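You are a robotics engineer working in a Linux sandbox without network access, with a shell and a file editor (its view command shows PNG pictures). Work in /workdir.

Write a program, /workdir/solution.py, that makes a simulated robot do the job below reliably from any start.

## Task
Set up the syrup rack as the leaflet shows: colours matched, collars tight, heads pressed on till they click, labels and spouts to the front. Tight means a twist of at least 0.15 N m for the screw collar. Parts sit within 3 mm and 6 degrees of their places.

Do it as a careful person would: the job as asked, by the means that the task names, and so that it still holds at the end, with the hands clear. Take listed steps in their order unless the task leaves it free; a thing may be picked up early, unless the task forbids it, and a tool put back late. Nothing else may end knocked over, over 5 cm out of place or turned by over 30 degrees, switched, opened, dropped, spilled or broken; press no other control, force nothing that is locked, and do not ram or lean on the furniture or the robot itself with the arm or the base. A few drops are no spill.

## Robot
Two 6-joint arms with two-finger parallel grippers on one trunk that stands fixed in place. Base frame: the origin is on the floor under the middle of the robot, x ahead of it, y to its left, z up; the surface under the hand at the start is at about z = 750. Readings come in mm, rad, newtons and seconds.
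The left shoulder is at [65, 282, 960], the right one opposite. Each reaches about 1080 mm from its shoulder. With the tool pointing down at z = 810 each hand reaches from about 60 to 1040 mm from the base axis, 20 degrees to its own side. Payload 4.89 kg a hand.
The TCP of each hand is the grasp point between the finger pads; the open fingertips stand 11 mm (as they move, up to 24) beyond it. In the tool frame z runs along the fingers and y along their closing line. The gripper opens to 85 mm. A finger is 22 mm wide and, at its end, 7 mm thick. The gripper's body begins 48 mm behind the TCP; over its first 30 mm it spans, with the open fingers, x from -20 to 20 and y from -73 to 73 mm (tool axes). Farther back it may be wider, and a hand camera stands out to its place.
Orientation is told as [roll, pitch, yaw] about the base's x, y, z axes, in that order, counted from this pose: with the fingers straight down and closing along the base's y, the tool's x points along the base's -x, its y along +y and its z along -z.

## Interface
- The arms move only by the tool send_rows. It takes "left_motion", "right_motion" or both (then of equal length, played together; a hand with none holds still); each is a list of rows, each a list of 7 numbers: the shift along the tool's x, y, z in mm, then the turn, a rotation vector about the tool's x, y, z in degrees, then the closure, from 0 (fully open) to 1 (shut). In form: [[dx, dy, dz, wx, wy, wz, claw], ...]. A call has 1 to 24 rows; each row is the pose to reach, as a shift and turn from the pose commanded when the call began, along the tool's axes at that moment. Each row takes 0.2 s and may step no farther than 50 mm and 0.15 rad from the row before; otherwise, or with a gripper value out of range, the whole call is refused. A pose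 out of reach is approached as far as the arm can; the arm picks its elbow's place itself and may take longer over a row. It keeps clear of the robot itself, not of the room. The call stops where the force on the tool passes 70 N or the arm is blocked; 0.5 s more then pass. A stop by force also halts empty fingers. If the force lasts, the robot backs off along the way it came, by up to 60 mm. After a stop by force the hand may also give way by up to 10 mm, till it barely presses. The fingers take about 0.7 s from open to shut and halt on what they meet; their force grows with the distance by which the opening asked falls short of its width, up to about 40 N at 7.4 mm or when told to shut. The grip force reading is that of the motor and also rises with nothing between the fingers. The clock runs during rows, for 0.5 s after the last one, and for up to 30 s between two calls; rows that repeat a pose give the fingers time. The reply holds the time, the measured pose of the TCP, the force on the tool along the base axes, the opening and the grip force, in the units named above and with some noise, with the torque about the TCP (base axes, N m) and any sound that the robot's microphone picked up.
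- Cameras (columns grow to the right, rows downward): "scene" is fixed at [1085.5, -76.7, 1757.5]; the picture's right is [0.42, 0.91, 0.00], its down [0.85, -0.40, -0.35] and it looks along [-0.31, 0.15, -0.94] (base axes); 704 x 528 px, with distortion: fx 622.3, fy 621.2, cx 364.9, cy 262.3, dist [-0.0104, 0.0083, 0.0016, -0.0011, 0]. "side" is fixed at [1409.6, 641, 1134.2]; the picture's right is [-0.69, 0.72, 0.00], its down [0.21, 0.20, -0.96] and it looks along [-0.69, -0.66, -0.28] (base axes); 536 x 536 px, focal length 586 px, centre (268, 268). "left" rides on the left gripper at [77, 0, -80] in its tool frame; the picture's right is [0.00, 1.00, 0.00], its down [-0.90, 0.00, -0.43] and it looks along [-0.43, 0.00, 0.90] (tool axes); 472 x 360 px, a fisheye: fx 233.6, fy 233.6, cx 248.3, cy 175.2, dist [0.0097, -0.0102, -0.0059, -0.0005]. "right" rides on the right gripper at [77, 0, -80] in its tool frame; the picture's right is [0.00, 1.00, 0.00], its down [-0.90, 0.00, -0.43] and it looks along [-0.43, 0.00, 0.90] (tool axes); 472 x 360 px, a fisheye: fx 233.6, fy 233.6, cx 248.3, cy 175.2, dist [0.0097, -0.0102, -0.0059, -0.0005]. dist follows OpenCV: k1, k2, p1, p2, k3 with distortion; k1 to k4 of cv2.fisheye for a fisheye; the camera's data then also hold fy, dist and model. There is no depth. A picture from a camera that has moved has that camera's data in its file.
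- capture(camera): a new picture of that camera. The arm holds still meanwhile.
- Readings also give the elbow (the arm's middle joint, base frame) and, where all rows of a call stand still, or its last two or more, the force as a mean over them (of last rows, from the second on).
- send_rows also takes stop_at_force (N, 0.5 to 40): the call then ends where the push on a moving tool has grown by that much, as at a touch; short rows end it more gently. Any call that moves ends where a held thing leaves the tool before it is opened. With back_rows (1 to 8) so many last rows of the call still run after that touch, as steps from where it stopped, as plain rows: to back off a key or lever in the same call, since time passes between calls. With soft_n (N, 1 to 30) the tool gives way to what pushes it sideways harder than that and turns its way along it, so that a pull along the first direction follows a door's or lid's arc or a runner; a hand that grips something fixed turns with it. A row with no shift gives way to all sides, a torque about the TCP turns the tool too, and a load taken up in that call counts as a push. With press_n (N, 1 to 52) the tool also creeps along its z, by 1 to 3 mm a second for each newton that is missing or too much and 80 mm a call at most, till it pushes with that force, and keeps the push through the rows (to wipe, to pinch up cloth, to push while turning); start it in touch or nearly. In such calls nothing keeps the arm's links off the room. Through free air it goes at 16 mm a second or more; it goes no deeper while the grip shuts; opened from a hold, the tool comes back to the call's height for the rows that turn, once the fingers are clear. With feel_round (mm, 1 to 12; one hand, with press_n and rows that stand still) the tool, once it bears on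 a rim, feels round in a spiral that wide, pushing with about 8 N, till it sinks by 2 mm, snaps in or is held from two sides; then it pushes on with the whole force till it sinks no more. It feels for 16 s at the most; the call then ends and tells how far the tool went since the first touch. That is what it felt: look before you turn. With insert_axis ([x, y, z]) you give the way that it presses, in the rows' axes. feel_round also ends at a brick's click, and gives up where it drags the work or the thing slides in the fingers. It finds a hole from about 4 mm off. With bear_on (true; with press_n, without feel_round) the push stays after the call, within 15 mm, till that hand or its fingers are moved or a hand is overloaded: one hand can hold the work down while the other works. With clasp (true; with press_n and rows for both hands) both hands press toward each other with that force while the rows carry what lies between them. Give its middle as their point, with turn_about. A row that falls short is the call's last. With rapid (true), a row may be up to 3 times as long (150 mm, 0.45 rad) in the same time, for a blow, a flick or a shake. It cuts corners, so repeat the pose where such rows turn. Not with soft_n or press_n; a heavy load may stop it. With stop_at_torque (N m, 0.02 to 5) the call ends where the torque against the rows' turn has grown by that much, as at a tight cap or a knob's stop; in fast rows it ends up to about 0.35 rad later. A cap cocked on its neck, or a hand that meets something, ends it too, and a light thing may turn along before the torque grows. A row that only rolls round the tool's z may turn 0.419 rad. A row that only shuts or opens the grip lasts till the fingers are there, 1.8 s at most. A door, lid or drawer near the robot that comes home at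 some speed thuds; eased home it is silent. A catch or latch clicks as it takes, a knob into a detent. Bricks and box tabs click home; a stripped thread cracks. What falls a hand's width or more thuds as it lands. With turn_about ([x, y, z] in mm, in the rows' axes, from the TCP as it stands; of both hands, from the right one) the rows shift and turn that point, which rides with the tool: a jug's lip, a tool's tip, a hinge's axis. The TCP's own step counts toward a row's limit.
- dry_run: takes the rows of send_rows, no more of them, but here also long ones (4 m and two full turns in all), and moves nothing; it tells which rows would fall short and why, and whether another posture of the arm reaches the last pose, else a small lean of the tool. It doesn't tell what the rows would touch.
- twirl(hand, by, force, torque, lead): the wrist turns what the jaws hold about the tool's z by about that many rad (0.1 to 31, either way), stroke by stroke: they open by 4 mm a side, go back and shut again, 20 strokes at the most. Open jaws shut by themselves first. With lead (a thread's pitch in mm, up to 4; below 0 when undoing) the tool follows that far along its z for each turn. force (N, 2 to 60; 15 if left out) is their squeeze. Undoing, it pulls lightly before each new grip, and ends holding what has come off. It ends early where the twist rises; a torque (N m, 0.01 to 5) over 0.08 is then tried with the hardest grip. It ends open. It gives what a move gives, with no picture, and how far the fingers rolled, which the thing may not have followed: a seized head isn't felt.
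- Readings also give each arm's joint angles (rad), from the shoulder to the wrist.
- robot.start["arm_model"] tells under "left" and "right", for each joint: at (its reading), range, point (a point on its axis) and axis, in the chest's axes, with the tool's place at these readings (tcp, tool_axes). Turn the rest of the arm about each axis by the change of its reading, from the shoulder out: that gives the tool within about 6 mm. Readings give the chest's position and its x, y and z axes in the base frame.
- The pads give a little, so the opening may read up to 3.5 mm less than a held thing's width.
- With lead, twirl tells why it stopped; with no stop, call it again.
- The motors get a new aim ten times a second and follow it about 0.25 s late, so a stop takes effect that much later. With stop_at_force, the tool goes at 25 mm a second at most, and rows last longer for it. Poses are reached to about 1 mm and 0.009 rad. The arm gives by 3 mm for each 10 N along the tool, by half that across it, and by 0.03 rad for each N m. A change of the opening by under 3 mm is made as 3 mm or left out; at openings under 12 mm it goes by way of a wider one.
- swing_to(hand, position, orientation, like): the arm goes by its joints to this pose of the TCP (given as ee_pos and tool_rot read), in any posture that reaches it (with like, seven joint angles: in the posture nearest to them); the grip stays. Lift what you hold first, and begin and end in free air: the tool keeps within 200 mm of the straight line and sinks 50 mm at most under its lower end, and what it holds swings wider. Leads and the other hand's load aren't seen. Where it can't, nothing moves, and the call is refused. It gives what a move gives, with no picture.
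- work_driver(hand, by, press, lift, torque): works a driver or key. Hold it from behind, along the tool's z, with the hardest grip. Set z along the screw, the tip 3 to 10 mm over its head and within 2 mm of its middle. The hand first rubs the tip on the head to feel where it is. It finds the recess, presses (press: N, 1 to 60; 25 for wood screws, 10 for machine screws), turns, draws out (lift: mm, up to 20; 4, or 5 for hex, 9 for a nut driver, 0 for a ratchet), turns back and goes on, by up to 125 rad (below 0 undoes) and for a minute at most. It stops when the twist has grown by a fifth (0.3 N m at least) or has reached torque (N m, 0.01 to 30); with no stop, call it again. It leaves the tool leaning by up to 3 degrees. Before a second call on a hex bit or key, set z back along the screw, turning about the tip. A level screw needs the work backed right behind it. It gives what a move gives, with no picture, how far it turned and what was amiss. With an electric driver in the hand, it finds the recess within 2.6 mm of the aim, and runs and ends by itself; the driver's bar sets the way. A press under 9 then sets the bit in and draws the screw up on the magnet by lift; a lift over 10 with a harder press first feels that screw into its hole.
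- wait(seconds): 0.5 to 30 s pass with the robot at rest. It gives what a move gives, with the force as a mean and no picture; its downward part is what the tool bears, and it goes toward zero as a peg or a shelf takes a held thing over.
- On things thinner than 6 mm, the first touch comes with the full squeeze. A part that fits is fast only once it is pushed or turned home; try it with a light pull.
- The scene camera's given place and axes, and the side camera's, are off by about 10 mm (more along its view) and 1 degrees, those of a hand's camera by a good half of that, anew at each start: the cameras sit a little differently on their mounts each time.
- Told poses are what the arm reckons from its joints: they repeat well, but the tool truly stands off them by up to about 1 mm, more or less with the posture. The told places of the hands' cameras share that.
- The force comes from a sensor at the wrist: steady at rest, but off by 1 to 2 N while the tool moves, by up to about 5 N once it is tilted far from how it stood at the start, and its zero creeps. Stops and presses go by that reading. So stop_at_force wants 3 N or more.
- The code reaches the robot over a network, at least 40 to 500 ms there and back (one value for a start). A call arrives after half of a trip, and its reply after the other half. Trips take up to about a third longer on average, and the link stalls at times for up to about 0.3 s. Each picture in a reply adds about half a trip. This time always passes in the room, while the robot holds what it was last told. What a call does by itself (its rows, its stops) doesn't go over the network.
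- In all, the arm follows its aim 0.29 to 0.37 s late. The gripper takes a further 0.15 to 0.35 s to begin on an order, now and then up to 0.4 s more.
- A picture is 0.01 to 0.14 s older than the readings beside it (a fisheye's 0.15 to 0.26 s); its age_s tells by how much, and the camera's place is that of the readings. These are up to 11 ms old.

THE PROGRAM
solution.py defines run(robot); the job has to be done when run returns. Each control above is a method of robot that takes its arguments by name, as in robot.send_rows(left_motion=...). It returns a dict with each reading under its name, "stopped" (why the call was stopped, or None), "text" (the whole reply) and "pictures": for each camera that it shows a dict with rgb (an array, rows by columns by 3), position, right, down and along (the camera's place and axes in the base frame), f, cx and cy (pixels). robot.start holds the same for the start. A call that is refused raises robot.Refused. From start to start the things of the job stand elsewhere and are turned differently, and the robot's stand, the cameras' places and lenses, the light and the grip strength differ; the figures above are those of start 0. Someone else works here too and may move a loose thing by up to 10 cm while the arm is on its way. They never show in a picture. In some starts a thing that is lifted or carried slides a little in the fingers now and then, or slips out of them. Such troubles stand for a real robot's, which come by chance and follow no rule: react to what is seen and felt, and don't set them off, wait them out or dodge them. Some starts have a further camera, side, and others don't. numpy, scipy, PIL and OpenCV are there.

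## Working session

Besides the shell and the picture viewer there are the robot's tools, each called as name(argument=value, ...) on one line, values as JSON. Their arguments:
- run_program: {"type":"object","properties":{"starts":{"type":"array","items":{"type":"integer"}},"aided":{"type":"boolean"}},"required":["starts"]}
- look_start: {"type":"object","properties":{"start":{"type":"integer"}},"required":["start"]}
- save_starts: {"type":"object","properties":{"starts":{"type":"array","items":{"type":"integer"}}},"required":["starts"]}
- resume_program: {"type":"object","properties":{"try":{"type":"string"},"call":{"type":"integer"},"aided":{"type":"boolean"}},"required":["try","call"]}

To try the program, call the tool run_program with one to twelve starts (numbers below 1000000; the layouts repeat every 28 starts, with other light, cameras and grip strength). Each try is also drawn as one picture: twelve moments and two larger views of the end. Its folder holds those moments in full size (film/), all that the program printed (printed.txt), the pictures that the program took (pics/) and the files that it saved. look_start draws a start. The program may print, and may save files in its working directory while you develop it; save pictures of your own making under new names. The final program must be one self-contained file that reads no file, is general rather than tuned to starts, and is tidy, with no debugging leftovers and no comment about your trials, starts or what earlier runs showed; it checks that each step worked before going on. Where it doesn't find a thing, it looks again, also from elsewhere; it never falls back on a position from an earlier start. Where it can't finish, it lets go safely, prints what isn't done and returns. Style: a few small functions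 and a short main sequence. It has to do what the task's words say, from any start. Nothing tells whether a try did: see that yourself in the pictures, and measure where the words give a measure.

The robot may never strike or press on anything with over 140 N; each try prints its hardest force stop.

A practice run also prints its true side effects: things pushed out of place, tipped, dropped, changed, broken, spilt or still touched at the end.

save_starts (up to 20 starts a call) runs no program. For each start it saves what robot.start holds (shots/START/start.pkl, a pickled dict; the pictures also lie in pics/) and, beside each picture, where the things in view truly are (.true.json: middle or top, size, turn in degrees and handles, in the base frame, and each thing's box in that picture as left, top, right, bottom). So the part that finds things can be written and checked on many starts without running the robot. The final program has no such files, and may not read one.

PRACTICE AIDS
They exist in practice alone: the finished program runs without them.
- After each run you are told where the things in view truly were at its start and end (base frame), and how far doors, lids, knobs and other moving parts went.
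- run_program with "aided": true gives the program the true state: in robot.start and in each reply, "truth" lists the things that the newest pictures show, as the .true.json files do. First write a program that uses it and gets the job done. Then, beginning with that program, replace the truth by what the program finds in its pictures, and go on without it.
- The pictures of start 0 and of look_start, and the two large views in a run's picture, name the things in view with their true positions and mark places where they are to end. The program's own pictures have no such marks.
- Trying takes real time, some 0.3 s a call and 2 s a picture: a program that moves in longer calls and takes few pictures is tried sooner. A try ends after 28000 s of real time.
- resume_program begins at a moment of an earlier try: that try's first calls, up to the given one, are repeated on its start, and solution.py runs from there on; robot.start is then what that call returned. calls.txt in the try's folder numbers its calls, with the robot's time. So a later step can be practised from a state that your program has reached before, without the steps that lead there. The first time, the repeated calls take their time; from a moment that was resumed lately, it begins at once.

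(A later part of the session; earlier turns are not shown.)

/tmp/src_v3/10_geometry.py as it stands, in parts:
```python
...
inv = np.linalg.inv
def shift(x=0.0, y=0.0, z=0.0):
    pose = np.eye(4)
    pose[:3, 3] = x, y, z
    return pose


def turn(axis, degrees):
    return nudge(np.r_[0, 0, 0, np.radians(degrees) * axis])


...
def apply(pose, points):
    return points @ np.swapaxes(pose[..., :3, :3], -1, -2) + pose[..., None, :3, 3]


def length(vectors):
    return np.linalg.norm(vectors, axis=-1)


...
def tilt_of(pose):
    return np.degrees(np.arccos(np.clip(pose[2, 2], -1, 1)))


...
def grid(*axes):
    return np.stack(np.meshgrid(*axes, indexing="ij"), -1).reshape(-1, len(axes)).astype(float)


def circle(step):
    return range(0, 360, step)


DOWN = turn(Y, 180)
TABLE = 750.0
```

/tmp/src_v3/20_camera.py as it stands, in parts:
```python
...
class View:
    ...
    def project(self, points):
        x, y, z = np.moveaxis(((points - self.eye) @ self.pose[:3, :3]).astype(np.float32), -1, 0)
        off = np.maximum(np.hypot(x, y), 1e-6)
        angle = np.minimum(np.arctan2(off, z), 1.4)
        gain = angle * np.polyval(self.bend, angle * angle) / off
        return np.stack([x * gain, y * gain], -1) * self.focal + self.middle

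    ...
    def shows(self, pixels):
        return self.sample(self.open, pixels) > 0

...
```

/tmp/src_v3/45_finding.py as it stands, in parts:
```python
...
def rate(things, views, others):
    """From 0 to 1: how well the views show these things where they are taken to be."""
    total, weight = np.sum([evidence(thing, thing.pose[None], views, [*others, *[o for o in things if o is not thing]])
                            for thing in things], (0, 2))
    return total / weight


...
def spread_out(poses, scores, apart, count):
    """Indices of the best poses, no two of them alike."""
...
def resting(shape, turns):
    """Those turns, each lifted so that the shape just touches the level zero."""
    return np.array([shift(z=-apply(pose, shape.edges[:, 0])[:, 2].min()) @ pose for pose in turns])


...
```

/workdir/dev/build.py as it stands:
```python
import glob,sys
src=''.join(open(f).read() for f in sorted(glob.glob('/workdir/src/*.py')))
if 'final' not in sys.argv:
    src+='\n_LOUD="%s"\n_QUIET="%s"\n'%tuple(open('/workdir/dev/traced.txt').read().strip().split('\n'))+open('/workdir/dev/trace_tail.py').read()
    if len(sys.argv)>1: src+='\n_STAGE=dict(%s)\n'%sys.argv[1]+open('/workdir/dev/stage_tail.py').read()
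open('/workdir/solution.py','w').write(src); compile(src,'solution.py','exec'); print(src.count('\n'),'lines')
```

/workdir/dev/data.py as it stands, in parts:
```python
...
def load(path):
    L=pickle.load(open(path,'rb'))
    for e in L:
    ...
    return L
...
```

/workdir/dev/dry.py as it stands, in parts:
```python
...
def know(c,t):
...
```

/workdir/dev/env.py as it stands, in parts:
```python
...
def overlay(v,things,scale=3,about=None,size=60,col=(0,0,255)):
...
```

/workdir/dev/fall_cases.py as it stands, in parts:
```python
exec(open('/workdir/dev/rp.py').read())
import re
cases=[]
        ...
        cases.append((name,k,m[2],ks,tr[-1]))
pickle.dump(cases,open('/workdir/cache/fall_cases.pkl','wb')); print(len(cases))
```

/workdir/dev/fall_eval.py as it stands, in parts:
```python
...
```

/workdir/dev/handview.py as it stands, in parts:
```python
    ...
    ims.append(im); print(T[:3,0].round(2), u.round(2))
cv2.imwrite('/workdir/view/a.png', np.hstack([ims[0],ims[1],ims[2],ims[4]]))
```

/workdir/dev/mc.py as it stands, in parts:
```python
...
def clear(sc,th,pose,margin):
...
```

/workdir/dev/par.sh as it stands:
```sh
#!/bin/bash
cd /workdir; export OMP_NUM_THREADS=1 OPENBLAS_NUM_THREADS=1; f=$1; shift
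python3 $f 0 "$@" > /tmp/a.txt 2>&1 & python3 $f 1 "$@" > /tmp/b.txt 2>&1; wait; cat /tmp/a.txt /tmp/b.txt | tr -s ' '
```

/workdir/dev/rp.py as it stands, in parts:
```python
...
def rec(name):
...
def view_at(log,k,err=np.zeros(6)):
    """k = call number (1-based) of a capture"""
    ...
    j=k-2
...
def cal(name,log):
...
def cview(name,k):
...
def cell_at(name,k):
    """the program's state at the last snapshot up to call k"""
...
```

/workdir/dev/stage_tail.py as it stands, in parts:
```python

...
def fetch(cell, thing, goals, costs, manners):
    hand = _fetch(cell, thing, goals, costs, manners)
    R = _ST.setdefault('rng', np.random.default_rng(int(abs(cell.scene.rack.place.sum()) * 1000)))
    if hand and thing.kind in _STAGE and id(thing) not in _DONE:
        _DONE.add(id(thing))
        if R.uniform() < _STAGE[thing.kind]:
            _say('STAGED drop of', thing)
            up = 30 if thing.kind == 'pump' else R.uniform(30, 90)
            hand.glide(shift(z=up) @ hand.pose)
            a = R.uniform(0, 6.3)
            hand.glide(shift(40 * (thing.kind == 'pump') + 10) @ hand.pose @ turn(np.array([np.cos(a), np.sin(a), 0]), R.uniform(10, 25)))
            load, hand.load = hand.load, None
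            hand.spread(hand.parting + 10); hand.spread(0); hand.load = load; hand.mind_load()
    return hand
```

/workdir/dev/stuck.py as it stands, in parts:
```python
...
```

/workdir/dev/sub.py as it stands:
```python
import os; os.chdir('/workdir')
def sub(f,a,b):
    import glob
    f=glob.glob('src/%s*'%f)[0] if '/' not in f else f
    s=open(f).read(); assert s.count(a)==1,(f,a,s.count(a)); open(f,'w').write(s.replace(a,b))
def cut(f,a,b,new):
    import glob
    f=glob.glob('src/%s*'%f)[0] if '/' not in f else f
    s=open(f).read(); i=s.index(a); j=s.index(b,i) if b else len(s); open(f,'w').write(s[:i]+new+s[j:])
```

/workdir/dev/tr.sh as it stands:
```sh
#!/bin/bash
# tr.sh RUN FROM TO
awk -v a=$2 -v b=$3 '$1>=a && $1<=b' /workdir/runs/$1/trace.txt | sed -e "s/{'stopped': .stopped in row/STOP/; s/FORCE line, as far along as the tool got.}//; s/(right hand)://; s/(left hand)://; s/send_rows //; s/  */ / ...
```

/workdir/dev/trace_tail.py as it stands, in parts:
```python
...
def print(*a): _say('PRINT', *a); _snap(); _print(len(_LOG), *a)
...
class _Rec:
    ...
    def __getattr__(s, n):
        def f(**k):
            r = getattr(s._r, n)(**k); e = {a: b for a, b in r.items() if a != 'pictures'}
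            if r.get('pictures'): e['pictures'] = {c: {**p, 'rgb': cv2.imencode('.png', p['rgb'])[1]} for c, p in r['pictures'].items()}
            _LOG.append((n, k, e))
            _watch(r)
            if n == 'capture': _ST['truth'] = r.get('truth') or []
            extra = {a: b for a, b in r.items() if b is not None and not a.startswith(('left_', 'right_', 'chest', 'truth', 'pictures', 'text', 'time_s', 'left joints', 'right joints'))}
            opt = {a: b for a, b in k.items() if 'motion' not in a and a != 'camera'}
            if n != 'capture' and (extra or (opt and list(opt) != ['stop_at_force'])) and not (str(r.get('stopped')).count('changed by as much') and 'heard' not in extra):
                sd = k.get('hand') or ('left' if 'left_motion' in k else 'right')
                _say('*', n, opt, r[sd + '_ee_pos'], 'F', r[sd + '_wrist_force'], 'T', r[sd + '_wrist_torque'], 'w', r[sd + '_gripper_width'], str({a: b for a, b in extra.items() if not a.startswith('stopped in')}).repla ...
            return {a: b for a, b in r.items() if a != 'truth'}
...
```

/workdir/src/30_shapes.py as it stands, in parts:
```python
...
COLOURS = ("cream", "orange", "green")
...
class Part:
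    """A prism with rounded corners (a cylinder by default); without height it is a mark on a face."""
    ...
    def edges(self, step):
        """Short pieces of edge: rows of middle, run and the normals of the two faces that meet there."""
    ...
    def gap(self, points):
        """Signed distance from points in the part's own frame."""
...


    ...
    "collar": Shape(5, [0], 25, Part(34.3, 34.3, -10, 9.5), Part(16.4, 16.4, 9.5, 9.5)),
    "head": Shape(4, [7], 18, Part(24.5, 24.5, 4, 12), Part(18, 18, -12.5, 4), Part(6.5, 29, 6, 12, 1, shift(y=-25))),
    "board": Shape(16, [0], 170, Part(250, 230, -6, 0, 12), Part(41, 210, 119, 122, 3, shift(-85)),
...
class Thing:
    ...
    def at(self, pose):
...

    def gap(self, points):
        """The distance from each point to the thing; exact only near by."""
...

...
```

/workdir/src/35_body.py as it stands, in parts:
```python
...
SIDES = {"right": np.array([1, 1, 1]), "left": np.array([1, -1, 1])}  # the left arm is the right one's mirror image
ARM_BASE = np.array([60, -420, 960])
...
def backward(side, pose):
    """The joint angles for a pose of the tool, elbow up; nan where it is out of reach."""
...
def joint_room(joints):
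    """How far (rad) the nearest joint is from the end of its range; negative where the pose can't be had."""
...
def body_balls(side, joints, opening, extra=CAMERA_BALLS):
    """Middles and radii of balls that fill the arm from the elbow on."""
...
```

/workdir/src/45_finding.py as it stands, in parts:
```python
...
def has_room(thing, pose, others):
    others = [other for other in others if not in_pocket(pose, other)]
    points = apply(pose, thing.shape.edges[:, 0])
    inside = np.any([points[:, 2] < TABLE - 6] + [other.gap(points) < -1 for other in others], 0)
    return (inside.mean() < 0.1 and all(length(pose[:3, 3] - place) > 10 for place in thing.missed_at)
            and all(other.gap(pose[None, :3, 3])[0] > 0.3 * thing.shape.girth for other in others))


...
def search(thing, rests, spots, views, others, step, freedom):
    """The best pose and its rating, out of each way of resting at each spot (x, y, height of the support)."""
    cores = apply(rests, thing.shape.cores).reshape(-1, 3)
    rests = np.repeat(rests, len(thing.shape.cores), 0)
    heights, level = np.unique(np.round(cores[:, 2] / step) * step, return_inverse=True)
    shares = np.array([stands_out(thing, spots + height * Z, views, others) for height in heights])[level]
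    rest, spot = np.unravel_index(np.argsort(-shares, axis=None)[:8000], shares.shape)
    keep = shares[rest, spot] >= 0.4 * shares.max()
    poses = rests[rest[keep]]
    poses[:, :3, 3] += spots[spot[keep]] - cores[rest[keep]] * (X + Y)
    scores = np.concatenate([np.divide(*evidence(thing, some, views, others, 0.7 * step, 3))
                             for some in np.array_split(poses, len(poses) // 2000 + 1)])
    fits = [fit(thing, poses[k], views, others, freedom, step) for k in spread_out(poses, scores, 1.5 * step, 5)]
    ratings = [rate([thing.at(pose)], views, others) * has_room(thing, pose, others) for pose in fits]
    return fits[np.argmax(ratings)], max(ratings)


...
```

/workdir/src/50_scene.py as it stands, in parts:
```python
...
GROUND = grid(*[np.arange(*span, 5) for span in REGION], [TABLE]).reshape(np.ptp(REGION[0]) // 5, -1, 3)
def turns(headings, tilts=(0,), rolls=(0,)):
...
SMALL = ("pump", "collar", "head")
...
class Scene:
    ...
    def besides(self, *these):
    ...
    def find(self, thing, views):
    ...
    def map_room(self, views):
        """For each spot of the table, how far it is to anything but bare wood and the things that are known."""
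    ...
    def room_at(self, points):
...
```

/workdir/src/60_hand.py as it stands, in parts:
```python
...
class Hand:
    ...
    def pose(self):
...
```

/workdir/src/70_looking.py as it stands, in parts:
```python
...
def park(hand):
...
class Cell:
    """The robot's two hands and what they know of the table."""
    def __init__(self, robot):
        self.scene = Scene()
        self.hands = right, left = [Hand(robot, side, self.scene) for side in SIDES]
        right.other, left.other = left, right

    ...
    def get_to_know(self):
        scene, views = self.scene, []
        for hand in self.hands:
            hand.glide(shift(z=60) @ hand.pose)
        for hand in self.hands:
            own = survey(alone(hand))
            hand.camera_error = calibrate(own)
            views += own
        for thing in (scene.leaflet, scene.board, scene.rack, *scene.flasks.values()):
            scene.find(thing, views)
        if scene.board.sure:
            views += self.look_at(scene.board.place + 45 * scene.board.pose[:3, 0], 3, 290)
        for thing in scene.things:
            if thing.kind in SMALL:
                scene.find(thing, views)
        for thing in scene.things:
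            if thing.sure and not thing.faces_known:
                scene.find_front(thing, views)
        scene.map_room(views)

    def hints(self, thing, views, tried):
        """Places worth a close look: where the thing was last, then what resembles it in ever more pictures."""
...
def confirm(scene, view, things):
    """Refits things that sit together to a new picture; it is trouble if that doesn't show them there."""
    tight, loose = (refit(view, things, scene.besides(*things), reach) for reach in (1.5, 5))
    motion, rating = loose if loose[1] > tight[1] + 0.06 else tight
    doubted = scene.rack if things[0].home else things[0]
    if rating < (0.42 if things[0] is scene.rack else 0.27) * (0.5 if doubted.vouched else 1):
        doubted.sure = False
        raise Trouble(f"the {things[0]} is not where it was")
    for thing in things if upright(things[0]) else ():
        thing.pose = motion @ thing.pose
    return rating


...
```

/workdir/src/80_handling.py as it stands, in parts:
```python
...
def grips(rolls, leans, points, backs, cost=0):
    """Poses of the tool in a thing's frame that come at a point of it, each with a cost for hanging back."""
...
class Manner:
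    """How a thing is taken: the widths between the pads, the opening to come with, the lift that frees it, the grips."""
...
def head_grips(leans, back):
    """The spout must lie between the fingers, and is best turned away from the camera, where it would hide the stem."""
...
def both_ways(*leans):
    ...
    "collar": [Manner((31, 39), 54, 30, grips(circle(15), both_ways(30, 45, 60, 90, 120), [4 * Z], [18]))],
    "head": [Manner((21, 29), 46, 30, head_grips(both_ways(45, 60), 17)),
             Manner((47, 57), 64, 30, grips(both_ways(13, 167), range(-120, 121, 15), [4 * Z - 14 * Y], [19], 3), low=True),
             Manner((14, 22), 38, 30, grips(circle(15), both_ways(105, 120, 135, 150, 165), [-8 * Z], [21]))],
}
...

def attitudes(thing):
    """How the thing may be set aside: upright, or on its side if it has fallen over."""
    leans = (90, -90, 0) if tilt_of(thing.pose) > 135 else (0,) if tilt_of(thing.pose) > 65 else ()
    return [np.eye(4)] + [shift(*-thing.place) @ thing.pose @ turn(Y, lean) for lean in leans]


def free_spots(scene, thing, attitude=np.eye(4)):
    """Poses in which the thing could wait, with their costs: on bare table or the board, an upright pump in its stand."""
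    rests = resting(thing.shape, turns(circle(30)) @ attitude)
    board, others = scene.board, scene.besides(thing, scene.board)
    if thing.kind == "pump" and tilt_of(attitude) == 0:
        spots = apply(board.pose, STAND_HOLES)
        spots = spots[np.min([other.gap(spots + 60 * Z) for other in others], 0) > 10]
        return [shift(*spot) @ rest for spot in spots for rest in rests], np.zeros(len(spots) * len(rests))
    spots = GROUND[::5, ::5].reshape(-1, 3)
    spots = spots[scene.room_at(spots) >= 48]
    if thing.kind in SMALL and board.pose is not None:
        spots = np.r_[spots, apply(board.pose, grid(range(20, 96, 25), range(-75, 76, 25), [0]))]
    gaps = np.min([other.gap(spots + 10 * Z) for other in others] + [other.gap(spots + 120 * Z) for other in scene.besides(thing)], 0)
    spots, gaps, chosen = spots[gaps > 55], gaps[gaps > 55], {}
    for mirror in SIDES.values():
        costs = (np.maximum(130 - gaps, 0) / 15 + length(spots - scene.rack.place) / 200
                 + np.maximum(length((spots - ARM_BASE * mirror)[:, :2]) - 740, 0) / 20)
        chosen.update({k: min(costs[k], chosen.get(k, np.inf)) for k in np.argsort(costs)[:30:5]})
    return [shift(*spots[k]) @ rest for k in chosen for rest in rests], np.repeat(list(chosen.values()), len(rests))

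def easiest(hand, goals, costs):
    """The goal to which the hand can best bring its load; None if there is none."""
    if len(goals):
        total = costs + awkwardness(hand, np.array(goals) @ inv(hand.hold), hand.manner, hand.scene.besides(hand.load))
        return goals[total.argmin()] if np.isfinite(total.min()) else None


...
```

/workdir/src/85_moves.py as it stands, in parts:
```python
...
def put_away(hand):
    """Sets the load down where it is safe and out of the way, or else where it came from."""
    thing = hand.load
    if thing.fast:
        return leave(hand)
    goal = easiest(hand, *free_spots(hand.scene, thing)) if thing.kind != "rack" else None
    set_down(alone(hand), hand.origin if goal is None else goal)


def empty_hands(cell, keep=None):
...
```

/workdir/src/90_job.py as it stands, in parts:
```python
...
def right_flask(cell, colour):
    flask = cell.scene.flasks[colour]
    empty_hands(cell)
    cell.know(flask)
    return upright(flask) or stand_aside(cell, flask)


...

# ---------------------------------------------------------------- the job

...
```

```bash
cd /workdir && grep -a 'locate' runs/018_start120/trace.txt | tail -3 | cut -c1-200 | cat -A | cut -c1-220
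```

```text
812  locate  green head  True   -> (670.6 -268.4 763.9 h-54.4 t94.1) 0.64 (670.0 -265.0 762.2 h131.5 t89.2) UNSURE  err[1.  4.8 2.8] true h-52.0 t94$
838  locate  board  -> (731.1 364.9 755.9 h0.6 t0.0) 0.34 (730.3 361.1 755.9 h-0.1 t0.0)   $
838  locate  green head  True   -> (669.8 -265.4 762.5 h57.7 t0.0) 0.69 (670.0 -265.0 762.5 h60.0 t0.0) UNSURE  err[1.1 2.  0.5] true h58.0 t0$
```

```bash
cd /workdir && sed -i 's/locate (\\w+) head/locate +(\\w+) head/' dev/fall_cases.py && python3 dev/fall_cases.py; dev/par.sh dev/fall_eval.py
```

```text
99
BAD 128 507 orange true t 161 z 766.0 got t16 z757.9 e [ -0.4 2.2 -10.4] r 0.57
bad 1 of 50 110 s
BAD 114 502 orange true t 180 z 768.0 got t179 z767.4 e [ 1.7 -5.4 -0.8] r 0.56
BAD 116 333 cream true t 180 z 768.0 got t60 z765.8 e [ 1.5 -9.1 -6.8] r 0.46
 116 621 cream true t 94 z 760.0 got t90 z762.3 e [-1.1 -0.6 -0.2] r 0.47
bad 2 of 49 109 s
```

```bash
cd /workdir && cat > /tmp/t1.py <<'E'
exec(open('/workdir/dev/rp.py').read())
cases=pickle.load(open('/workdir/cache/fall_cases.pkl','rb'))
ims=[]
for name,k,col,ks,t in cases:
    if (name[9:],k) not in (('116',333),('120',621),('114',502),('128',507)): continue
    st,L=rec(name); E=cal(name,L)
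    vs=[view_at(L,j,E[L[j-1][1]['camera']]) for j in ks]; c=cell_at(name,k-1); sc=c.scene; h=sc.heads[col]
    sc.find(sc.board,vs); o=sc.besides(h)
    best=[]
    for hd in range(0,360,15):
        P=shift(*t['centre'])@turn(Z,hd)@turn(Y,180)@shift(y=14)
        Q=fit(h,P,vs,o,FREE,3.5); best.append((rate([h.at(Q)],vs,o),Q))
    r,Q=max(best,key=lambda x:x[0]); print(name,k,'%.2f'%r,tilt_of(Q),apply(Q,np.array([[0,-14.,0]]))[0]-t['centre'])
    ims.append(np.hstack([overlay(v,[h.at(Q)],4,t['centre'],36) for v in vs]))
cv2.imwrite('/workdir/view/a.png',np.vstack(ims))
E
python3 /tmp/t1.py
```

```text
018_start114 502 0.60 172.1340311486405 [-2.36 -1.23  1.2 ]
018_start116 333 0.51 175.82054028227768 [ 1.82 -1.07  1.57]
018_start120 621 0.70 177.63474292762794 [0.18 0.96 1.66]
018_start128 507 0.64 160.33491579442475 [1.98 0.71 1.41]
```

View /workdir/view/a.png

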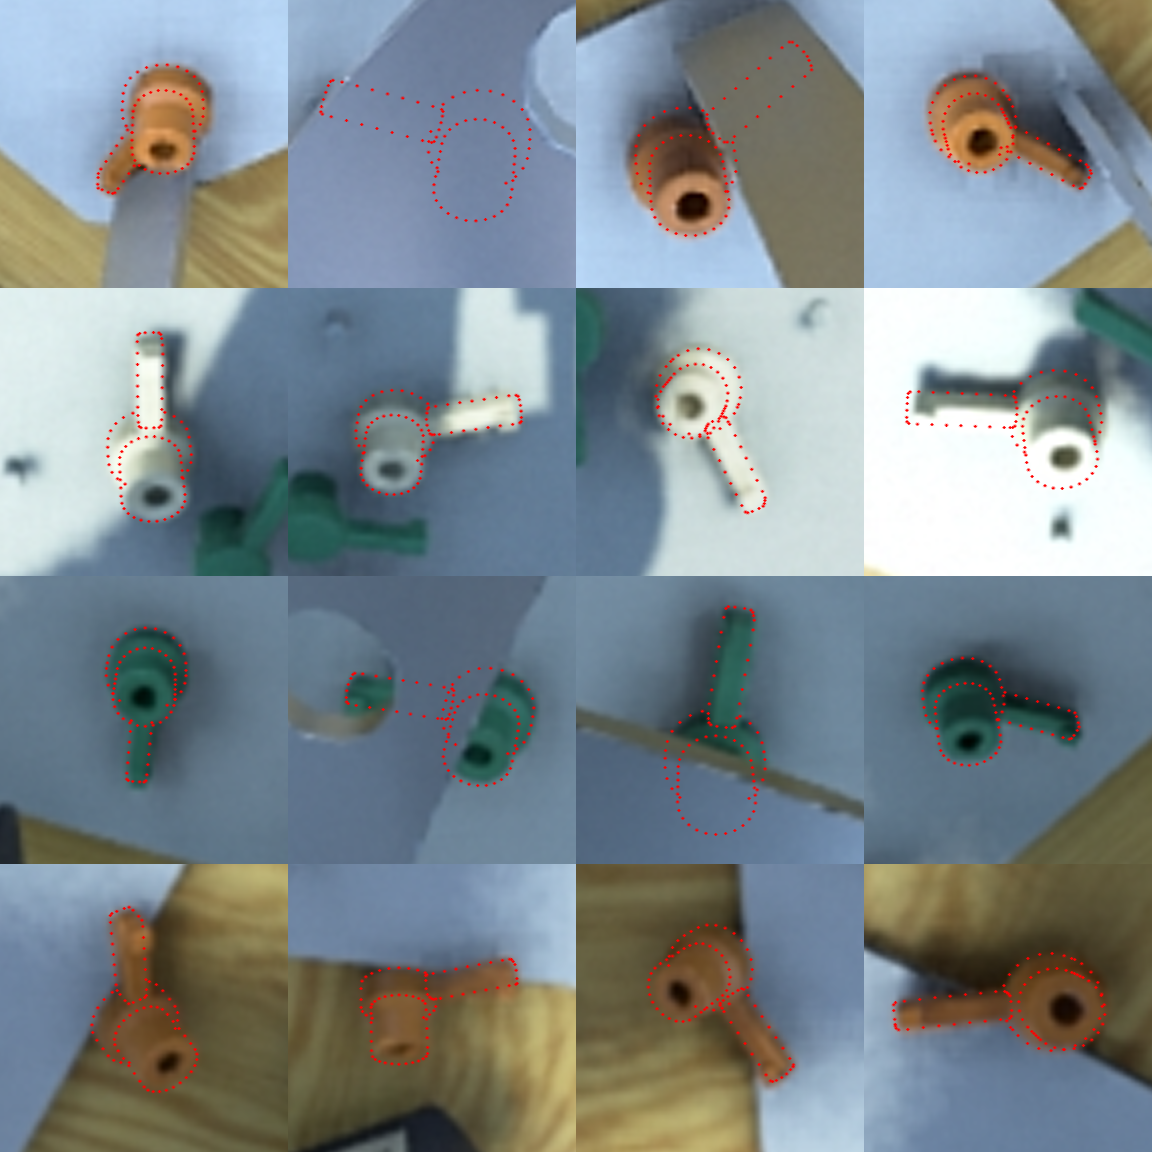

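```bash
cd /workdir && python3 - <<'E'
exec(open('/workdir/dev/sub.py').read())
sub('30', '''Part(18, 18, -12.5, 4), Part(6.5, 29, 6, 12, 1, shift(y=-25))),''', '''Part(18, 18, -12.5, 4), Part(6.5, 29, 6, 12, 1, shift(y=-25)),
                  Part(7, 7, 12.5, 12.5, at=DOWN)),''')
sub('45', '''    fits = [fit(thing, poses[k], views, others, freedom, step) for k in spread_out(poses, scores, 1.5 * step, 5)]
''', '''    leans = poses[:, 2, 2].round(1)
    chosen = {*spread_out(poses, scores, 1.5 * step, 5), *[np.argmax(scores * (leans == lean)) for lean in set(leans)]}
    fits = [fit(thing, poses[k], views, others, freedom, step) for k in chosen]
''')
E
dev/par.sh dev/fall_eval.py
```

```text
BAD 128 507 orange true t 161 z 766.0 got t15 z756.9 e [ -0.3 2.5 -11. ] r 0.56
bad 1 of 50 113 s
 116 621 cream true t 94 z 760.0 got t91 z762.4 e [-1.1 -0.7 -0.1] r 0.46
bad 0 of 49 112 s
```

```bash
cd /workdir && ls dev; cat dev/mc.py | head -70
```

```text
base.py
build.py
data.py
dry.py
env.py
fall_cases.py
fall_eval.py
handview.py
kin.py
lw.py
mc.py
mcf.sh
mont.py
par.sh
replay.py
rp.py
stage_tail.py
stuck.py
sub.py
survey_tail.py
t10.py
t11.py
t11b.py
t12.py
t13.py
t14.py
t16.py
t17.py
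t2.py
t3.py
t4.py
t5.py
t6.py
t7.py
t8.py
t9.py
t_cal.py
tr.sh
trace_tail.py
traced.txt
truth.py
# planner on random layouts: mc.py PART FROM TO MODE
__name__='x'; exec(open('/workdir/dev/dry.py').read())
import builtins
def clear(sc,th,pose,margin):
    pts=apply(pose,th.shape.edges[::3,0]); pts=pts[pts[:,2]>TABLE+8]
    return all(o.gap(pts).min()>margin for o in sc.besides(th) if not (o.kind=='board' and th.kind in SMALL and o.gap(pts[pts[:,2]>TABLE+12]).min()>margin))
def layout(seed,mode):
    R=np.random.default_rng(seed); s=sorted(surveys())[seed%len(surveys())]
    poses,room=pickle.load(open(f'cache/found{s}.pkl','rb')); sc=Scene()
    for t,p in zip(sc.things,poses): t.pose=p
    tags=[]
    def move(t,r,rest=None,margin=6):
        for _ in range(200):
            a,d=R.uniform(0,6.3),r*np.sqrt(R.uniform())
            base=t.pose if rest is None else shift(*t.place[:2],TABLE+MAT)@rest
            p=shift(*base[:3,3]+[d*np.cos(a),d*np.sin(a),0])@turn(Z,R.uniform(0,360))@shift(*-base[:3,3])@base
            if clear(sc,t,p,margin) and p[0,3]<960: t.pose=p; return
    move(sc.rack,30,margin=15)
    for t in sc.flasks.values():
        if upright(t): move(t,60,margin=12)
    for t in [*sc.collars.values(),*sc.heads.values()]: move(t,90 if R.uniform()<0.2 else 25)
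    if mode:
        t=list(getattr(sc,mode+'s').values())[R.integers(3)]
        ways={'pump':turns([0],[85]),'collar':turns([0],[90]),'head':turns([0],[84],(13,167))+turns([0],[180])}[mode]
        k=R.integers(len(ways)); move(t,140,resting(t.shape,ways)[k],2); tags.append('%s tilt %.0f at %s'%(t,tilt_of(t.pose),t.place.round()))
    return s,[t.pose for t in sc.things],room,tags
if len(sys.argv)>3:
  mode=sys.argv[4] if len(sys.argv)>4 else ''
  for seed in (range(int(sys.argv[2]),int(sys.argv[3])) if sys.argv[2]!='=' else eval(sys.argv[3]))[int(sys.argv[1])::2]:
    s,poses,room,tags=layout(seed,mode); t0=time.time()
    print=lambda *a:STAT['log'].append('PRINT '+' '.join(map(str,a)))
    try: dry(poses,room)
    except Exception: STAT['log'].append('PRINT CRASH '+traceback.format_exc()[-100:].replace('\n',' '))
    del print
    odd=[x for x in dict.fromkeys(STAT['log']) if x.startswith(('PRINT','limit','gap')) or (mode and mode in x)]
    print(seed,s,'%.0fs'%(time.time()-t0),*tags,*odd,sep=' | ',flush=True)
```

```bash
cd /workdir && python3 - <<'E'
exec(open('/workdir/dev/sub.py').read())
sub('80', '''    "head": [Manner((21, 29), 46, 30, head_grips(both_ways(45, 60), 17)),
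''', '''    "head": [Manner((21, 29), 46, 30, head_grips(both_ways(45, 60), 17)),
             Manner((21, 29), 40, 30, [(turn(X, 90) @ grip, cost) for grip, cost in grips((0, 180), circle(15), [0 * Z], (18, 21))]),
''')
sub('45', '''    inside = np.any([points[:, 2] < TABLE - 6] + [other.gap(points) < -1 for other in others], 0)
    return (inside.mean() < 0.1 and all(length(pose[:3, 3] - place) > 10 for place in thing.missed_at)
''', '''    inside = np.any([points[:, 2] < TABLE - 4] + [other.gap(points) < -1 for other in others], 0)
    return (inside.mean() < 0.1 and all(length(pose[:3, 3] - place) > 10 for place in thing.missed_at)
''')
E
python3 dev/stuck.py | head -32; dev/par.sh dev/fall_eval.py
```

```text
114 orange head [-59. -77.  13.] tilt 175 axis [-0.1 -0.  -1. ] spout [-0.9 -0.4  0.1]
   usable at start [[0, 0], [0, 0], [0, 0], [0, 0], [0, 7]]
    0 None
    90 None
    90 None
    176 ('left', 4, array([ 620., -265.,  763.]), 34)
117 cream head [-47.  84.  12.] tilt 74 axis [-0.1  1.   0.3] spout [-1.   0.  -0.2]
   usable at start [[0, 0], [0, 0], [0, 0], [0, 0], [0, 0]]
    0 None
    75 None
125 orange head [-63. -45.  11.] tilt 75 axis [0.3 0.9 0.3] spout [-0.9  0.4 -0.2]
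   usable at start [[0, 0], [0, 0], [0, 0], [0, 0], [0, 0]]
    0 None
    75 None
128 green head [-63.  35.  13.] tilt 176 axis [-0.1 -0.  -1. ] spout [-0.9  0.3  0. ]
   usable at start [[0, 0], [0, 0], [0, 0], [0, 0], [0, 14]]
    0 None
    93 None
    87 None
    176 ('left', 4, array([795., 510., 763.]), 34)
118 orange head [ 49. -26.  12.] tilt 176 axis [ 0. -0. -1.] spout [ 0.8 -0.7  0.1]
   usable at start [[0, 0], [0, 0], [0, 0], [0, 0], [16, 76]]
    0 None
    90 None
    90 None
    177 ('left', 4, array([795., 335., 763.]), 12)
130 orange head [ -30. -135.    6.] tilt 73 axis [-0.3  0.9  0.3] spout [-1.  -0.2 -0.2]
   usable at start [[0, 0], [0, 0], [0, 0], [0, 0], [0, 0]]
    0 None
    74 None
136 orange pump [-18. -58.  13.] tilt 85 axis [-0.1 -1.   0.1] spout [-1.   0.  -0.3]
   usable at start [[0, 0], [0, 0]]
BAD 128 507 orange true t 161 z 766.0 got t15 z757.4 e [ 2.1 2.1 -7.4] r 0.52
bad 1 of 50 111 s
 116 621 cream true t 94 z 760.0 got t91 z762.4 e [-1.1 -0.7 -0.1] r 0.46
bad 0 of 49 110 s
```

```bash
cd /workdir && cat > /tmp/t2.py <<'E'
exec(open('/workdir/dev/rp.py').read())
for run, call, kind, col in [('117',325,'heads','cream'),('125',531,'heads','orange'),('130',921,'heads','orange')]:
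    c = cell_at('018_start'+run, call); sc = c.scene; th = getattr(sc, kind)[col]; m = ANYHOW['head'][1]; h=c.hands[1]
    P = th.pose @ m.grips; print(run, th.place)
    for p in P:
        if p[2,2] > -0.3 or p[0,2]>0.1: continue
        j = backward('left', p); mid, rad = body_balls('left', j, 40)
        if joint_room(j)<0: print('  dir', p[:3,2].round(2), 'cam z %.1f'%p[2,0], 'room', joint_room(j)); continue
        g = {str(o): (o.gap(mid)-rad).min() for o in sc.besides(th)}; o=min(g,key=g.get)
        k=[x for x in sc.besides(th) if str(x)==o][0]; b=(k.gap(mid)-rad).argmin()
        print('  dir', p[:3,2].round(2), 'cam z %.1f'%p[2,0], 'room %.2f'%joint_room(j), o, '%.1f'%g[o], apply(inv(p),mid[b:b+1])[0].round(), 'z %.0f'%mid[b,2])
E
python3 /tmp/t2.py | awk 'NR%2==1' | cut -c1-110
```

```text
117 [684.36 294.54 767.51]
  dir [-0.06  0.26 -0.96] cam z 0.0 room 0.92 board -14.8 [ 77. -14. -90.] z 874
  dir [-0.31  0.24 -0.92] cam z 0.3 room 0.96 board -15.7 [ 77. -14. -90.] z 888
  dir [-0.55  0.2  -0.81] cam z 0.5 room 0.91 board -4.2 [ 77. -14. -90.] z 894
  dir [-0.75  0.14 -0.65] cam z 0.7 room 0.58 board -2.3 [ -7. -24.  19.] z 758
  dir [-0.89  0.08 -0.45] cam z 0.9 room -0.08161864838196246
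  dir [-0.89  0.08 -0.45] cam z -0.9 room -0.08161864838196246
  dir [-0.75  0.14 -0.65] cam z -0.7 room 0.07 board -2.3 [ 7. 24. 19.] z 758
  dir [-0.55  0.2  -0.81] cam z -0.5 room 0.05 board -0.5 [ 7. 24. 19.] z 759
  dir [-0.31  0.24 -0.92] cam z -0.3 room 0.01 board -1.4 [-44.   8. -94.] z 884
  dir [-0.06  0.26 -0.96] cam z -0.0 room -0.030115725511865143
  dir [ 0.05  0.25 -0.97] cam z 0.0 room 0.92 board -26.0 [   0.    0. -115.] z 896
  dir [-0.19  0.33 -0.92] cam z 0.3 room 0.90 board -14.2 [  -0.    0. -115.] z 890
  dir [-0.42  0.39 -0.82] cam z 0.5 room 0.89 board -12.1 [ 77. -14. -90.] z 892
  dir [-0.63  0.42 -0.66] cam z 0.7 room 0.65 board -10.4 [ 77. -14. -90.] z 889
  dir [-0.79  0.42 -0.45] cam z 0.9 room 0.10 board -5.0 [ -7. -24.  19.] z 755
  dir [-0.79  0.42 -0.45] cam z -0.9 room -0.028744397898373908
  dir [-0.63  0.42 -0.66] cam z -0.7 room -0.09151225495556314
  dir [-0.42  0.39 -0.82] cam z -0.5 room -0.1622128866874477
  dir [-0.19  0.33 -0.92] cam z -0.3 room -0.14330668665677404
  dir [ 0.05  0.25 -0.97] cam z -0.0 room -0.06109357808532501
130 [700.18 126.42 761.09]
  dir [-0.15  0.25 -0.96] cam z 0.1 room 0.99 orange flask -34.3 [   0.    0. -115.] z 891
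  dir [-0.39  0.17 -0.9 ] cam z 0.3 room 0.83 cream flask -23.9 [   0.   -0. -115.] z 884
  dir [-0.61  0.07 -0.79] cam z 0.5 room 0.50 cream flask -33.7 [ -6. -57. -74.] z 817
  dir [-0.78 -0.02 -0.62] cam z 0.7 room -1.0
  dir [-0.9  -0.12 -0.41] cam z 0.9 room -1.0
  dir [-0.9  -0.12 -0.41] cam z -0.9 room -1.0
  dir [-0.78 -0.02 -0.62] cam z -0.7 room -1.0
  dir [-0.61  0.07 -0.79] cam z -0.5 room 0.36 cream flask -33.7 [  6.  57. -74.] z 817
  dir [-0.39  0.17 -0.9 ] cam z -0.3 room 0.40 cream flask -23.9 [   0.    0. -115.] z 884
  dir [-0.15  0.25 -0.96] cam z -0.1 room 0.42 orange flask -34.3 [  -0.    0. -115.] z 891
```

```bash
cd /workdir && python3 - <<'E'
exec(open('/workdir/dev/sub.py').read())
sub('45', "points[:, 2] < TABLE - 4]", "points[:, 2] < TABLE - 6]")
sub('80', "[0 * Z], (18, 21))", "[0 * Z], (20, 24))")
E
dev/tr.sh 018_start113 160 175 170 | grep -v board; python3 - <<'E'
exec(open('/workdir/dev/rp.py').read())
ims=[]
for k in (174, 165):
    st,L=rec('018_start113')
    while L[k-1][0]!='capture': k+=1
    v=cview('018_start113',k); c=cell_at('018_start113',k)
    ims.append(overlay(v,[c.scene.flasks['orange']],2))
cv2.imwrite('/workdir/view/a.png',np.hstack(ims))
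E
```

```text
162 locate orange pump True -> (789.6 372.3 769.1 h16.1 t83.6) 0.60 (696.8 334.2 874.8 h-17.2 t13.9) UNSURE err[-39.2 -17.1 62.2] h109.0 t85
162 adopt orange pump (789.6 372.3 769.1 h16.1 t83.6) -> (789.6 372.3 769.1 h16.1 t83.6) err[-0.9 -1.9 -2.3] h109.0 t85
162 plan orange pump -> left (-15.6 0.0 14.0 h180.0 t120.0) (710.0 -7.3 905.5 h53.9 t0.0) (789.6 372.3 769.1 h16.1 t83.6) err[-0.9 -1.9 -2.3] h109.0 t85
165 confirm [orange pump+0] -> 0.60 (789.6 372.3 769.1 h16.1 t83.6) err[-0.9 -1.9 -2.3] h109.0 t85
170 !! MOVED orange pump [746. 357. 766.] -> [745. 354. 766.] yaw 109.0 112.0 tilt 85 86 in tool [45. 2.3 41.7] [46.8 -0.2 42.8]
171 !! MOVED orange pump [745. 354. 766.] -> [744. 355. 897.] yaw 112.0 110.0 tilt 86 82 in tool [46.8 -0.2 42.8] [45.6 0.7 45.9]
171 fetch orange pump -> left (789.1 371.7 903.7 h16.8 t83.7) err[ -1.4 -2.6 132.4] h109.0 t85
171 take orange pump -> left (710.0 -7.3 905.5 h53.9 t0.0) (789.1 371.7 903.7 h16.8 t83.7) err[ -1.4 -2.6 132.4] h109.0 t85
172 !! MOVED orange pump [744. 355. 897.] -> [ 718. 29. 1098.] yaw 110.0 136.0 tilt 82 6 in tool [45.6 0.7 45.9] [43.8 0.3 48.5]
174 confirm [orange flask+0] -> (710.0 -7.3 826.5 h-95.9 t0.0) err[-0. -0.3 -0.5] h-96.0 t0
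174 PRINT the orange flask is not where it was
174 insert_pump orange
```

View /workdir/view/a.png

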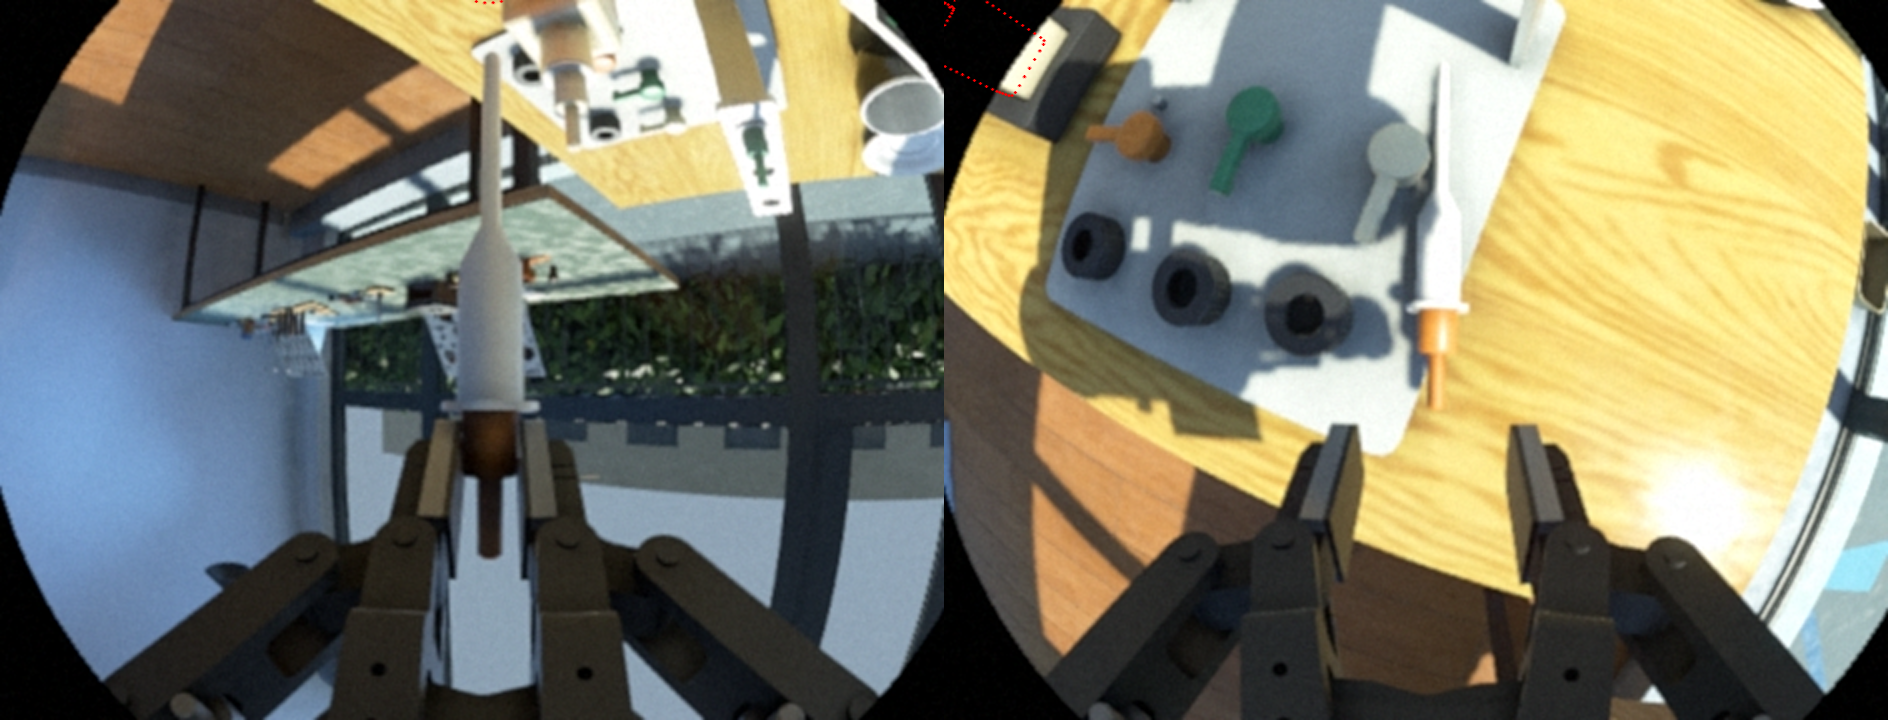

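```bash
cd /workdir && python3 - <<'E'
exec(open('/workdir/dev/sub.py').read())
sub('70', '''    """Refits things that sit together to a new picture; it is trouble if that doesn't show them there."""
''', '''    """Refits things that sit together to a new picture; it is trouble if that covers their place but doesn't show them."""
    if view.shows(view.project(apply(things[0].pose, things[0].shape.edges[:, 0]))).mean() < 0.1:
        return None
''')
cut('80', 'def attitudes(thing):', 'def easiest(', '''def attitudes(thing):
    """How the thing may be set aside: upright unless it is a pump; if it has fallen over, on its side or as it lies."""
    leans = (90, -90, 0) if tilt_of(thing.pose) > 135 else (0,) if tilt_of(thing.pose) > 65 else ()
    return [np.eye(4)] * (thing.kind != "pump") + [shift(*-thing.place) @ thing.pose @ turn(Y, lean) for lean in leans]


def free_spots(scene, thing, attitude=np.eye(4)):
    """Poses in which the thing could wait on the bare table or the board, with their costs."""
    rests = resting(thing.shape, turns(circle(30)) @ attitude)
    spots = GROUND[::5, ::5].reshape(-1, 3)
    spots = spots[scene.room_at(spots) >= 48]
    if thing.kind in SMALL and scene.board.pose is not None:
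        spots = np.r_[spots, apply(scene.board.pose, grid(range(20, 96, 25), range(-75, 76, 25), [0]))]
    gaps = np.min([other.gap(spots + 10 * Z) for other in scene.besides(thing, scene.board)]
                  + [other.gap(spots + 120 * Z) for other in scene.besides(thing)], 0)
    spots, gaps, chosen = spots[gaps > 55], gaps[gaps > 55], {}
    for mirror in SIDES.values():
        costs = (np.maximum(130 - gaps, 0) / 15 + length(spots - scene.rack.place) / 200
                 + np.maximum(length((spots - ARM_BASE * mirror)[:, :2]) - 740, 0) / 20)
        chosen.update({k: min(costs[k], chosen.get(k, np.inf)) for k in np.argsort(costs)[:30:5]})
    return [shift(*spots[k]) @ rest for k in chosen for rest in rests], np.repeat(list(chosen.values()), len(rests))


''')
sub('85', 'goal = easiest(hand, *free_spots(hand.scene, thing)) if thing.kind != "rack" else None', 'goal = None if thing.kind in ("rack", "pump") else easiest(hand, *free_spots(hand.scene, thing))')
sub('90', '''    empty_hands(cell)
    cell.know(flask)
    return upright''', '''    empty_hands(cell)
    cell.know(cell.scene.rack)
    cell.know(flask)
    return upright''')
sub('70', '''        scene.map_room(views)
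''', '''        scene.map_room(views)
        return True
''')
s = open('/workdir/src/90_job.py').read()
s = s[:s.index('# ---------------------------------------------------------------- the job')] + '''def clear_hands(cell):
    empty_hands(cell)
    for hand in cell.hands:
        park(hand)
    return True


# ---------------------------------------------------------------- the job

def persist(step, cell, *arguments):
    """Repeats the step till its work is done; tells whether that came about."""
    for _ in range(12):
        try:
            if step(cell, *arguments):
                return True
        except (Trouble, cell.robot.Refused) as trouble:
            print(trouble)
    return False


def assemble(cell):
    for colour in COLOURS:
        persist(right_flask, cell, colour)
    persist(set_up_rack, cell)
    colours = COLOURS
    for step, part in ((seat_flask, "flask"), (insert_pump, "pump"), (fit_collar, "collar"), (fit_head, "head")):
        done = [colour for colour in colours if persist(step, cell, colour)]
        for colour in set(colours) - set(done):
            print(f"Not done: the {colour} set, from its {part} on.")
        colours = done


def run(robot):
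    cell = Cell(robot)
    if persist(Cell.get_to_know, cell):
        assemble(cell)
    else:
        print("Not done: the whole rack, since the table could not be looked over.")
    if not persist(clear_hands, cell):
        print("Not done: the hands are not clear.")
'''
open('/workdir/src/90_job.py','w').write(s)
sub('70', "        self.scene = Scene()\n        self.hands", "        self.robot, self.scene = robot, Scene()\n        self.hands")
E
cat dev/dry.py; cat dev/mcf.sh
```

```text
# kinematic stand-in: tests plans and routes only
exec(open('/workdir/dev/env.py').read())
import traceback
POSE={}; W={}; STAT={}
Hand.pose=property(lambda h:POSE[h.side]); Hand.width=property(lambda h:W[h.side]); Hand.push=0
def send(h,poses,**o):
    for a,b in zip([h.pose]+list(poses),poses):
        d=six_of(inv(a)@b); assert length(d[:3])<50 and length(d[3:])<0.15,('step',d)
    J=backward(h.side,np.array(poses)); STAT['rows']+=len(poses)+5
    g=h.clearance(J,h.width,[t for t in h.scene.besides(h.load) if length(t.place-STAT.get('at',0))>1])
    if joint_room(J).min()<-0.06: STAT['log'].append('limit %.2f %s'%(joint_room(J).min(),np.nan_to_num(np.minimum(J-JOINT_RANGE[:,0],JOINT_RANGE[:,1]-J),nan=-1).min(0).argmin()))
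    if STAT.get('travel') and g.min()<3: STAT['log'].append('gap %.0f'%g.min())
    POSE[h.side]=poses[-1]; W[h.side]=h.opening or STAT['w']; h.reply={'stopped':None,'text':'','heard':'snap' if o.get('stop_at_force')==40 else ''}; h.mind_load(); return False
Hand.send=send; Hand.look=lambda h:None
_tr=Hand.travel
def tr(h,p): STAT['travel']=1; _tr(h,p); STAT['travel']=0
Hand.travel=tr
confirm=lambda *a,**k:1; sight_head=lambda *a,**k:1; refit=lambda *a:(np.eye(4),1)
_plan=plan
def plan(c,t,G,C,*a):
    r=_plan(c,t,G,C,*a)
    if r:
        h,m,g,goal=r; STAT['h']=h; STAT['w']=m.widths[0]+3; lean=180-tilt_of(g); pl=180-tilt_of(t.pose@g)
        if lean>1 or pl>1 or t.kind=='rack': STAT['log'].append('%s:%s %.0f>%.0f%s'%(h.side[0],str(t).replace(' ','_'),pl,lean,' ANY'*(m is not BY_TOP[t.kind])+' LYING'*int(tilt_of(goal)>10)))
    return r
def lower(h,goal,start,beyond=4):
    h.settle_at(shift(z=start)@goal@inv(h.hold)); h.glide(goal@inv(h.hold)); return 11 if start==26 else 0
_co=close_on
def close_on(h,t,m,g,goal): STAT['w']=m.widths[0]+3; _co(h,t,m,g,goal)
def know(c,t):
    for o in c.scene.things: o.sure=True
Cell.know=know; Cell.get_to_know=lambda c:None
def dry(poses,room):
    POSE.update(right=shift(577,-234,1120)@DOWN,left=shift(659,309,1130)@DOWN); W.update(left=85,right=85); STAT.update(rows=0,log=[])
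    i=Cell.__init__
    def init(c,r):
        i(c,r); c.scene.room=room; STAT['cell']=c
        for t,p in zip(c.scene.things,poses): t.pose=p; t.sure=True
    Cell.__init__=init
    try: run(types.SimpleNamespace(start={},Refused=KeyError,twirl=lambda **k:{'stopped':'twist','fingers rolled':9}))
    finally: Cell.__init__=i
if __name__=='__main__':
  for s in ([int(a) for a in sys.argv[2:]] or sorted(surveys()))[int(sys.argv[1])::2]:
    poses,room=pickle.load(open(f'cache/found{s}.pkl','rb')); t0=time.time()
    print=lambda *a:STAT['log'].append('PRINT '+' '.join(map(str,a)))
    dry(poses,room); del print
    print(s,'%.0fs'%(time.time()-t0),'rows',STAT['rows'],'rack',length(STAT['cell'].scene.rack.place-poses[2][:3,3]).round(),*dict.fromkeys(STAT['log']),sep=' | ',flush=True)
#!/bin/bash
sed -e 's/PRINT //g; s/ | Not done.*/ FAIL/; s/no hand has a free grip on/NOGRIP/; s/| the [a-z ]* has to be taken anew//g; s/ tilt [0-9]* at//; s/\([lr]\):\(.\)[a-z]*_[a-z]*/\1\2/g' | cut -c1-150
```

```bash
cd /workdir && sed -i 's/Cell.get_to_know=lambda c:None/Cell.get_to_know=lambda c:True/' dev/dry.py && dev/par.sh dev/mc.py 0 112 | dev/mcf.sh > /tmp/mc.txt; wc -l /tmp/mc.txt; grep -c FAIL /tmp/mc.txt; grep '|.*|.*' /tmp/mc.txt | head -20; grep -E 'NOGRIP|FAIL|CRASH|gap|limit' /tmp/mc.txt | head
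```

```text
112 /tmp/mc.txt
0
0 | 0 | 8s  
2 | 2 | 5s
4 | 4 | 6s
6 | 6 | 6s | gap 0 
8 | 8 | 4s
10 | 10 | 7s
12 | 12 | 8s 
14 | 14 | 9s
16 | 16 | 5s 
18 | 20 | 5s
20 | 22 | 9s
22 | 25 | 7s
24 | 27 | 5s
26 | 1 | 6s 
28 | 3 | 8s
30 | 5 | 5s 
32 | 7 | 8s
34 | 9 | 5s
36 | 11 | 7s
38 | 13 | 5s
6 | 6 | 6s | gap 0 
96 | 23 | 11s  | gap 2 
53 | 3 | 9s | limit -0.17 5
```

```bash
cd /workdir && sed -i 's/hand.glide(shift(40 \* (thing.kind == .pump.) + 10) @/hand.glide(shift(40 * (thing.kind == "pump") + 25) @/' dev/stage_tail.py && sed -i 's/if hand and thing.kind in _STAGE and id(thing) not in _DONE:/if hand and len(manners) == 1 and thing.kind in _STAGE and id(thing) not in _DONE:/' dev/stage_tail.py && python3 - <<'E'
exec(open('/workdir/dev/sub.py').read())
sub('/workdir/dev/trace_tail.py', "if b is not None and not a.startswith(('left_',", "if b is not None and not a.startswith(('hardest', 'stops so', 'left_',")
E
python3 dev/build.py head=0.8,collar=0.1,pump=0.1 && python3 -m pyflakes solution.py 2>/dev/null | head
```

```text
1752 lines
```

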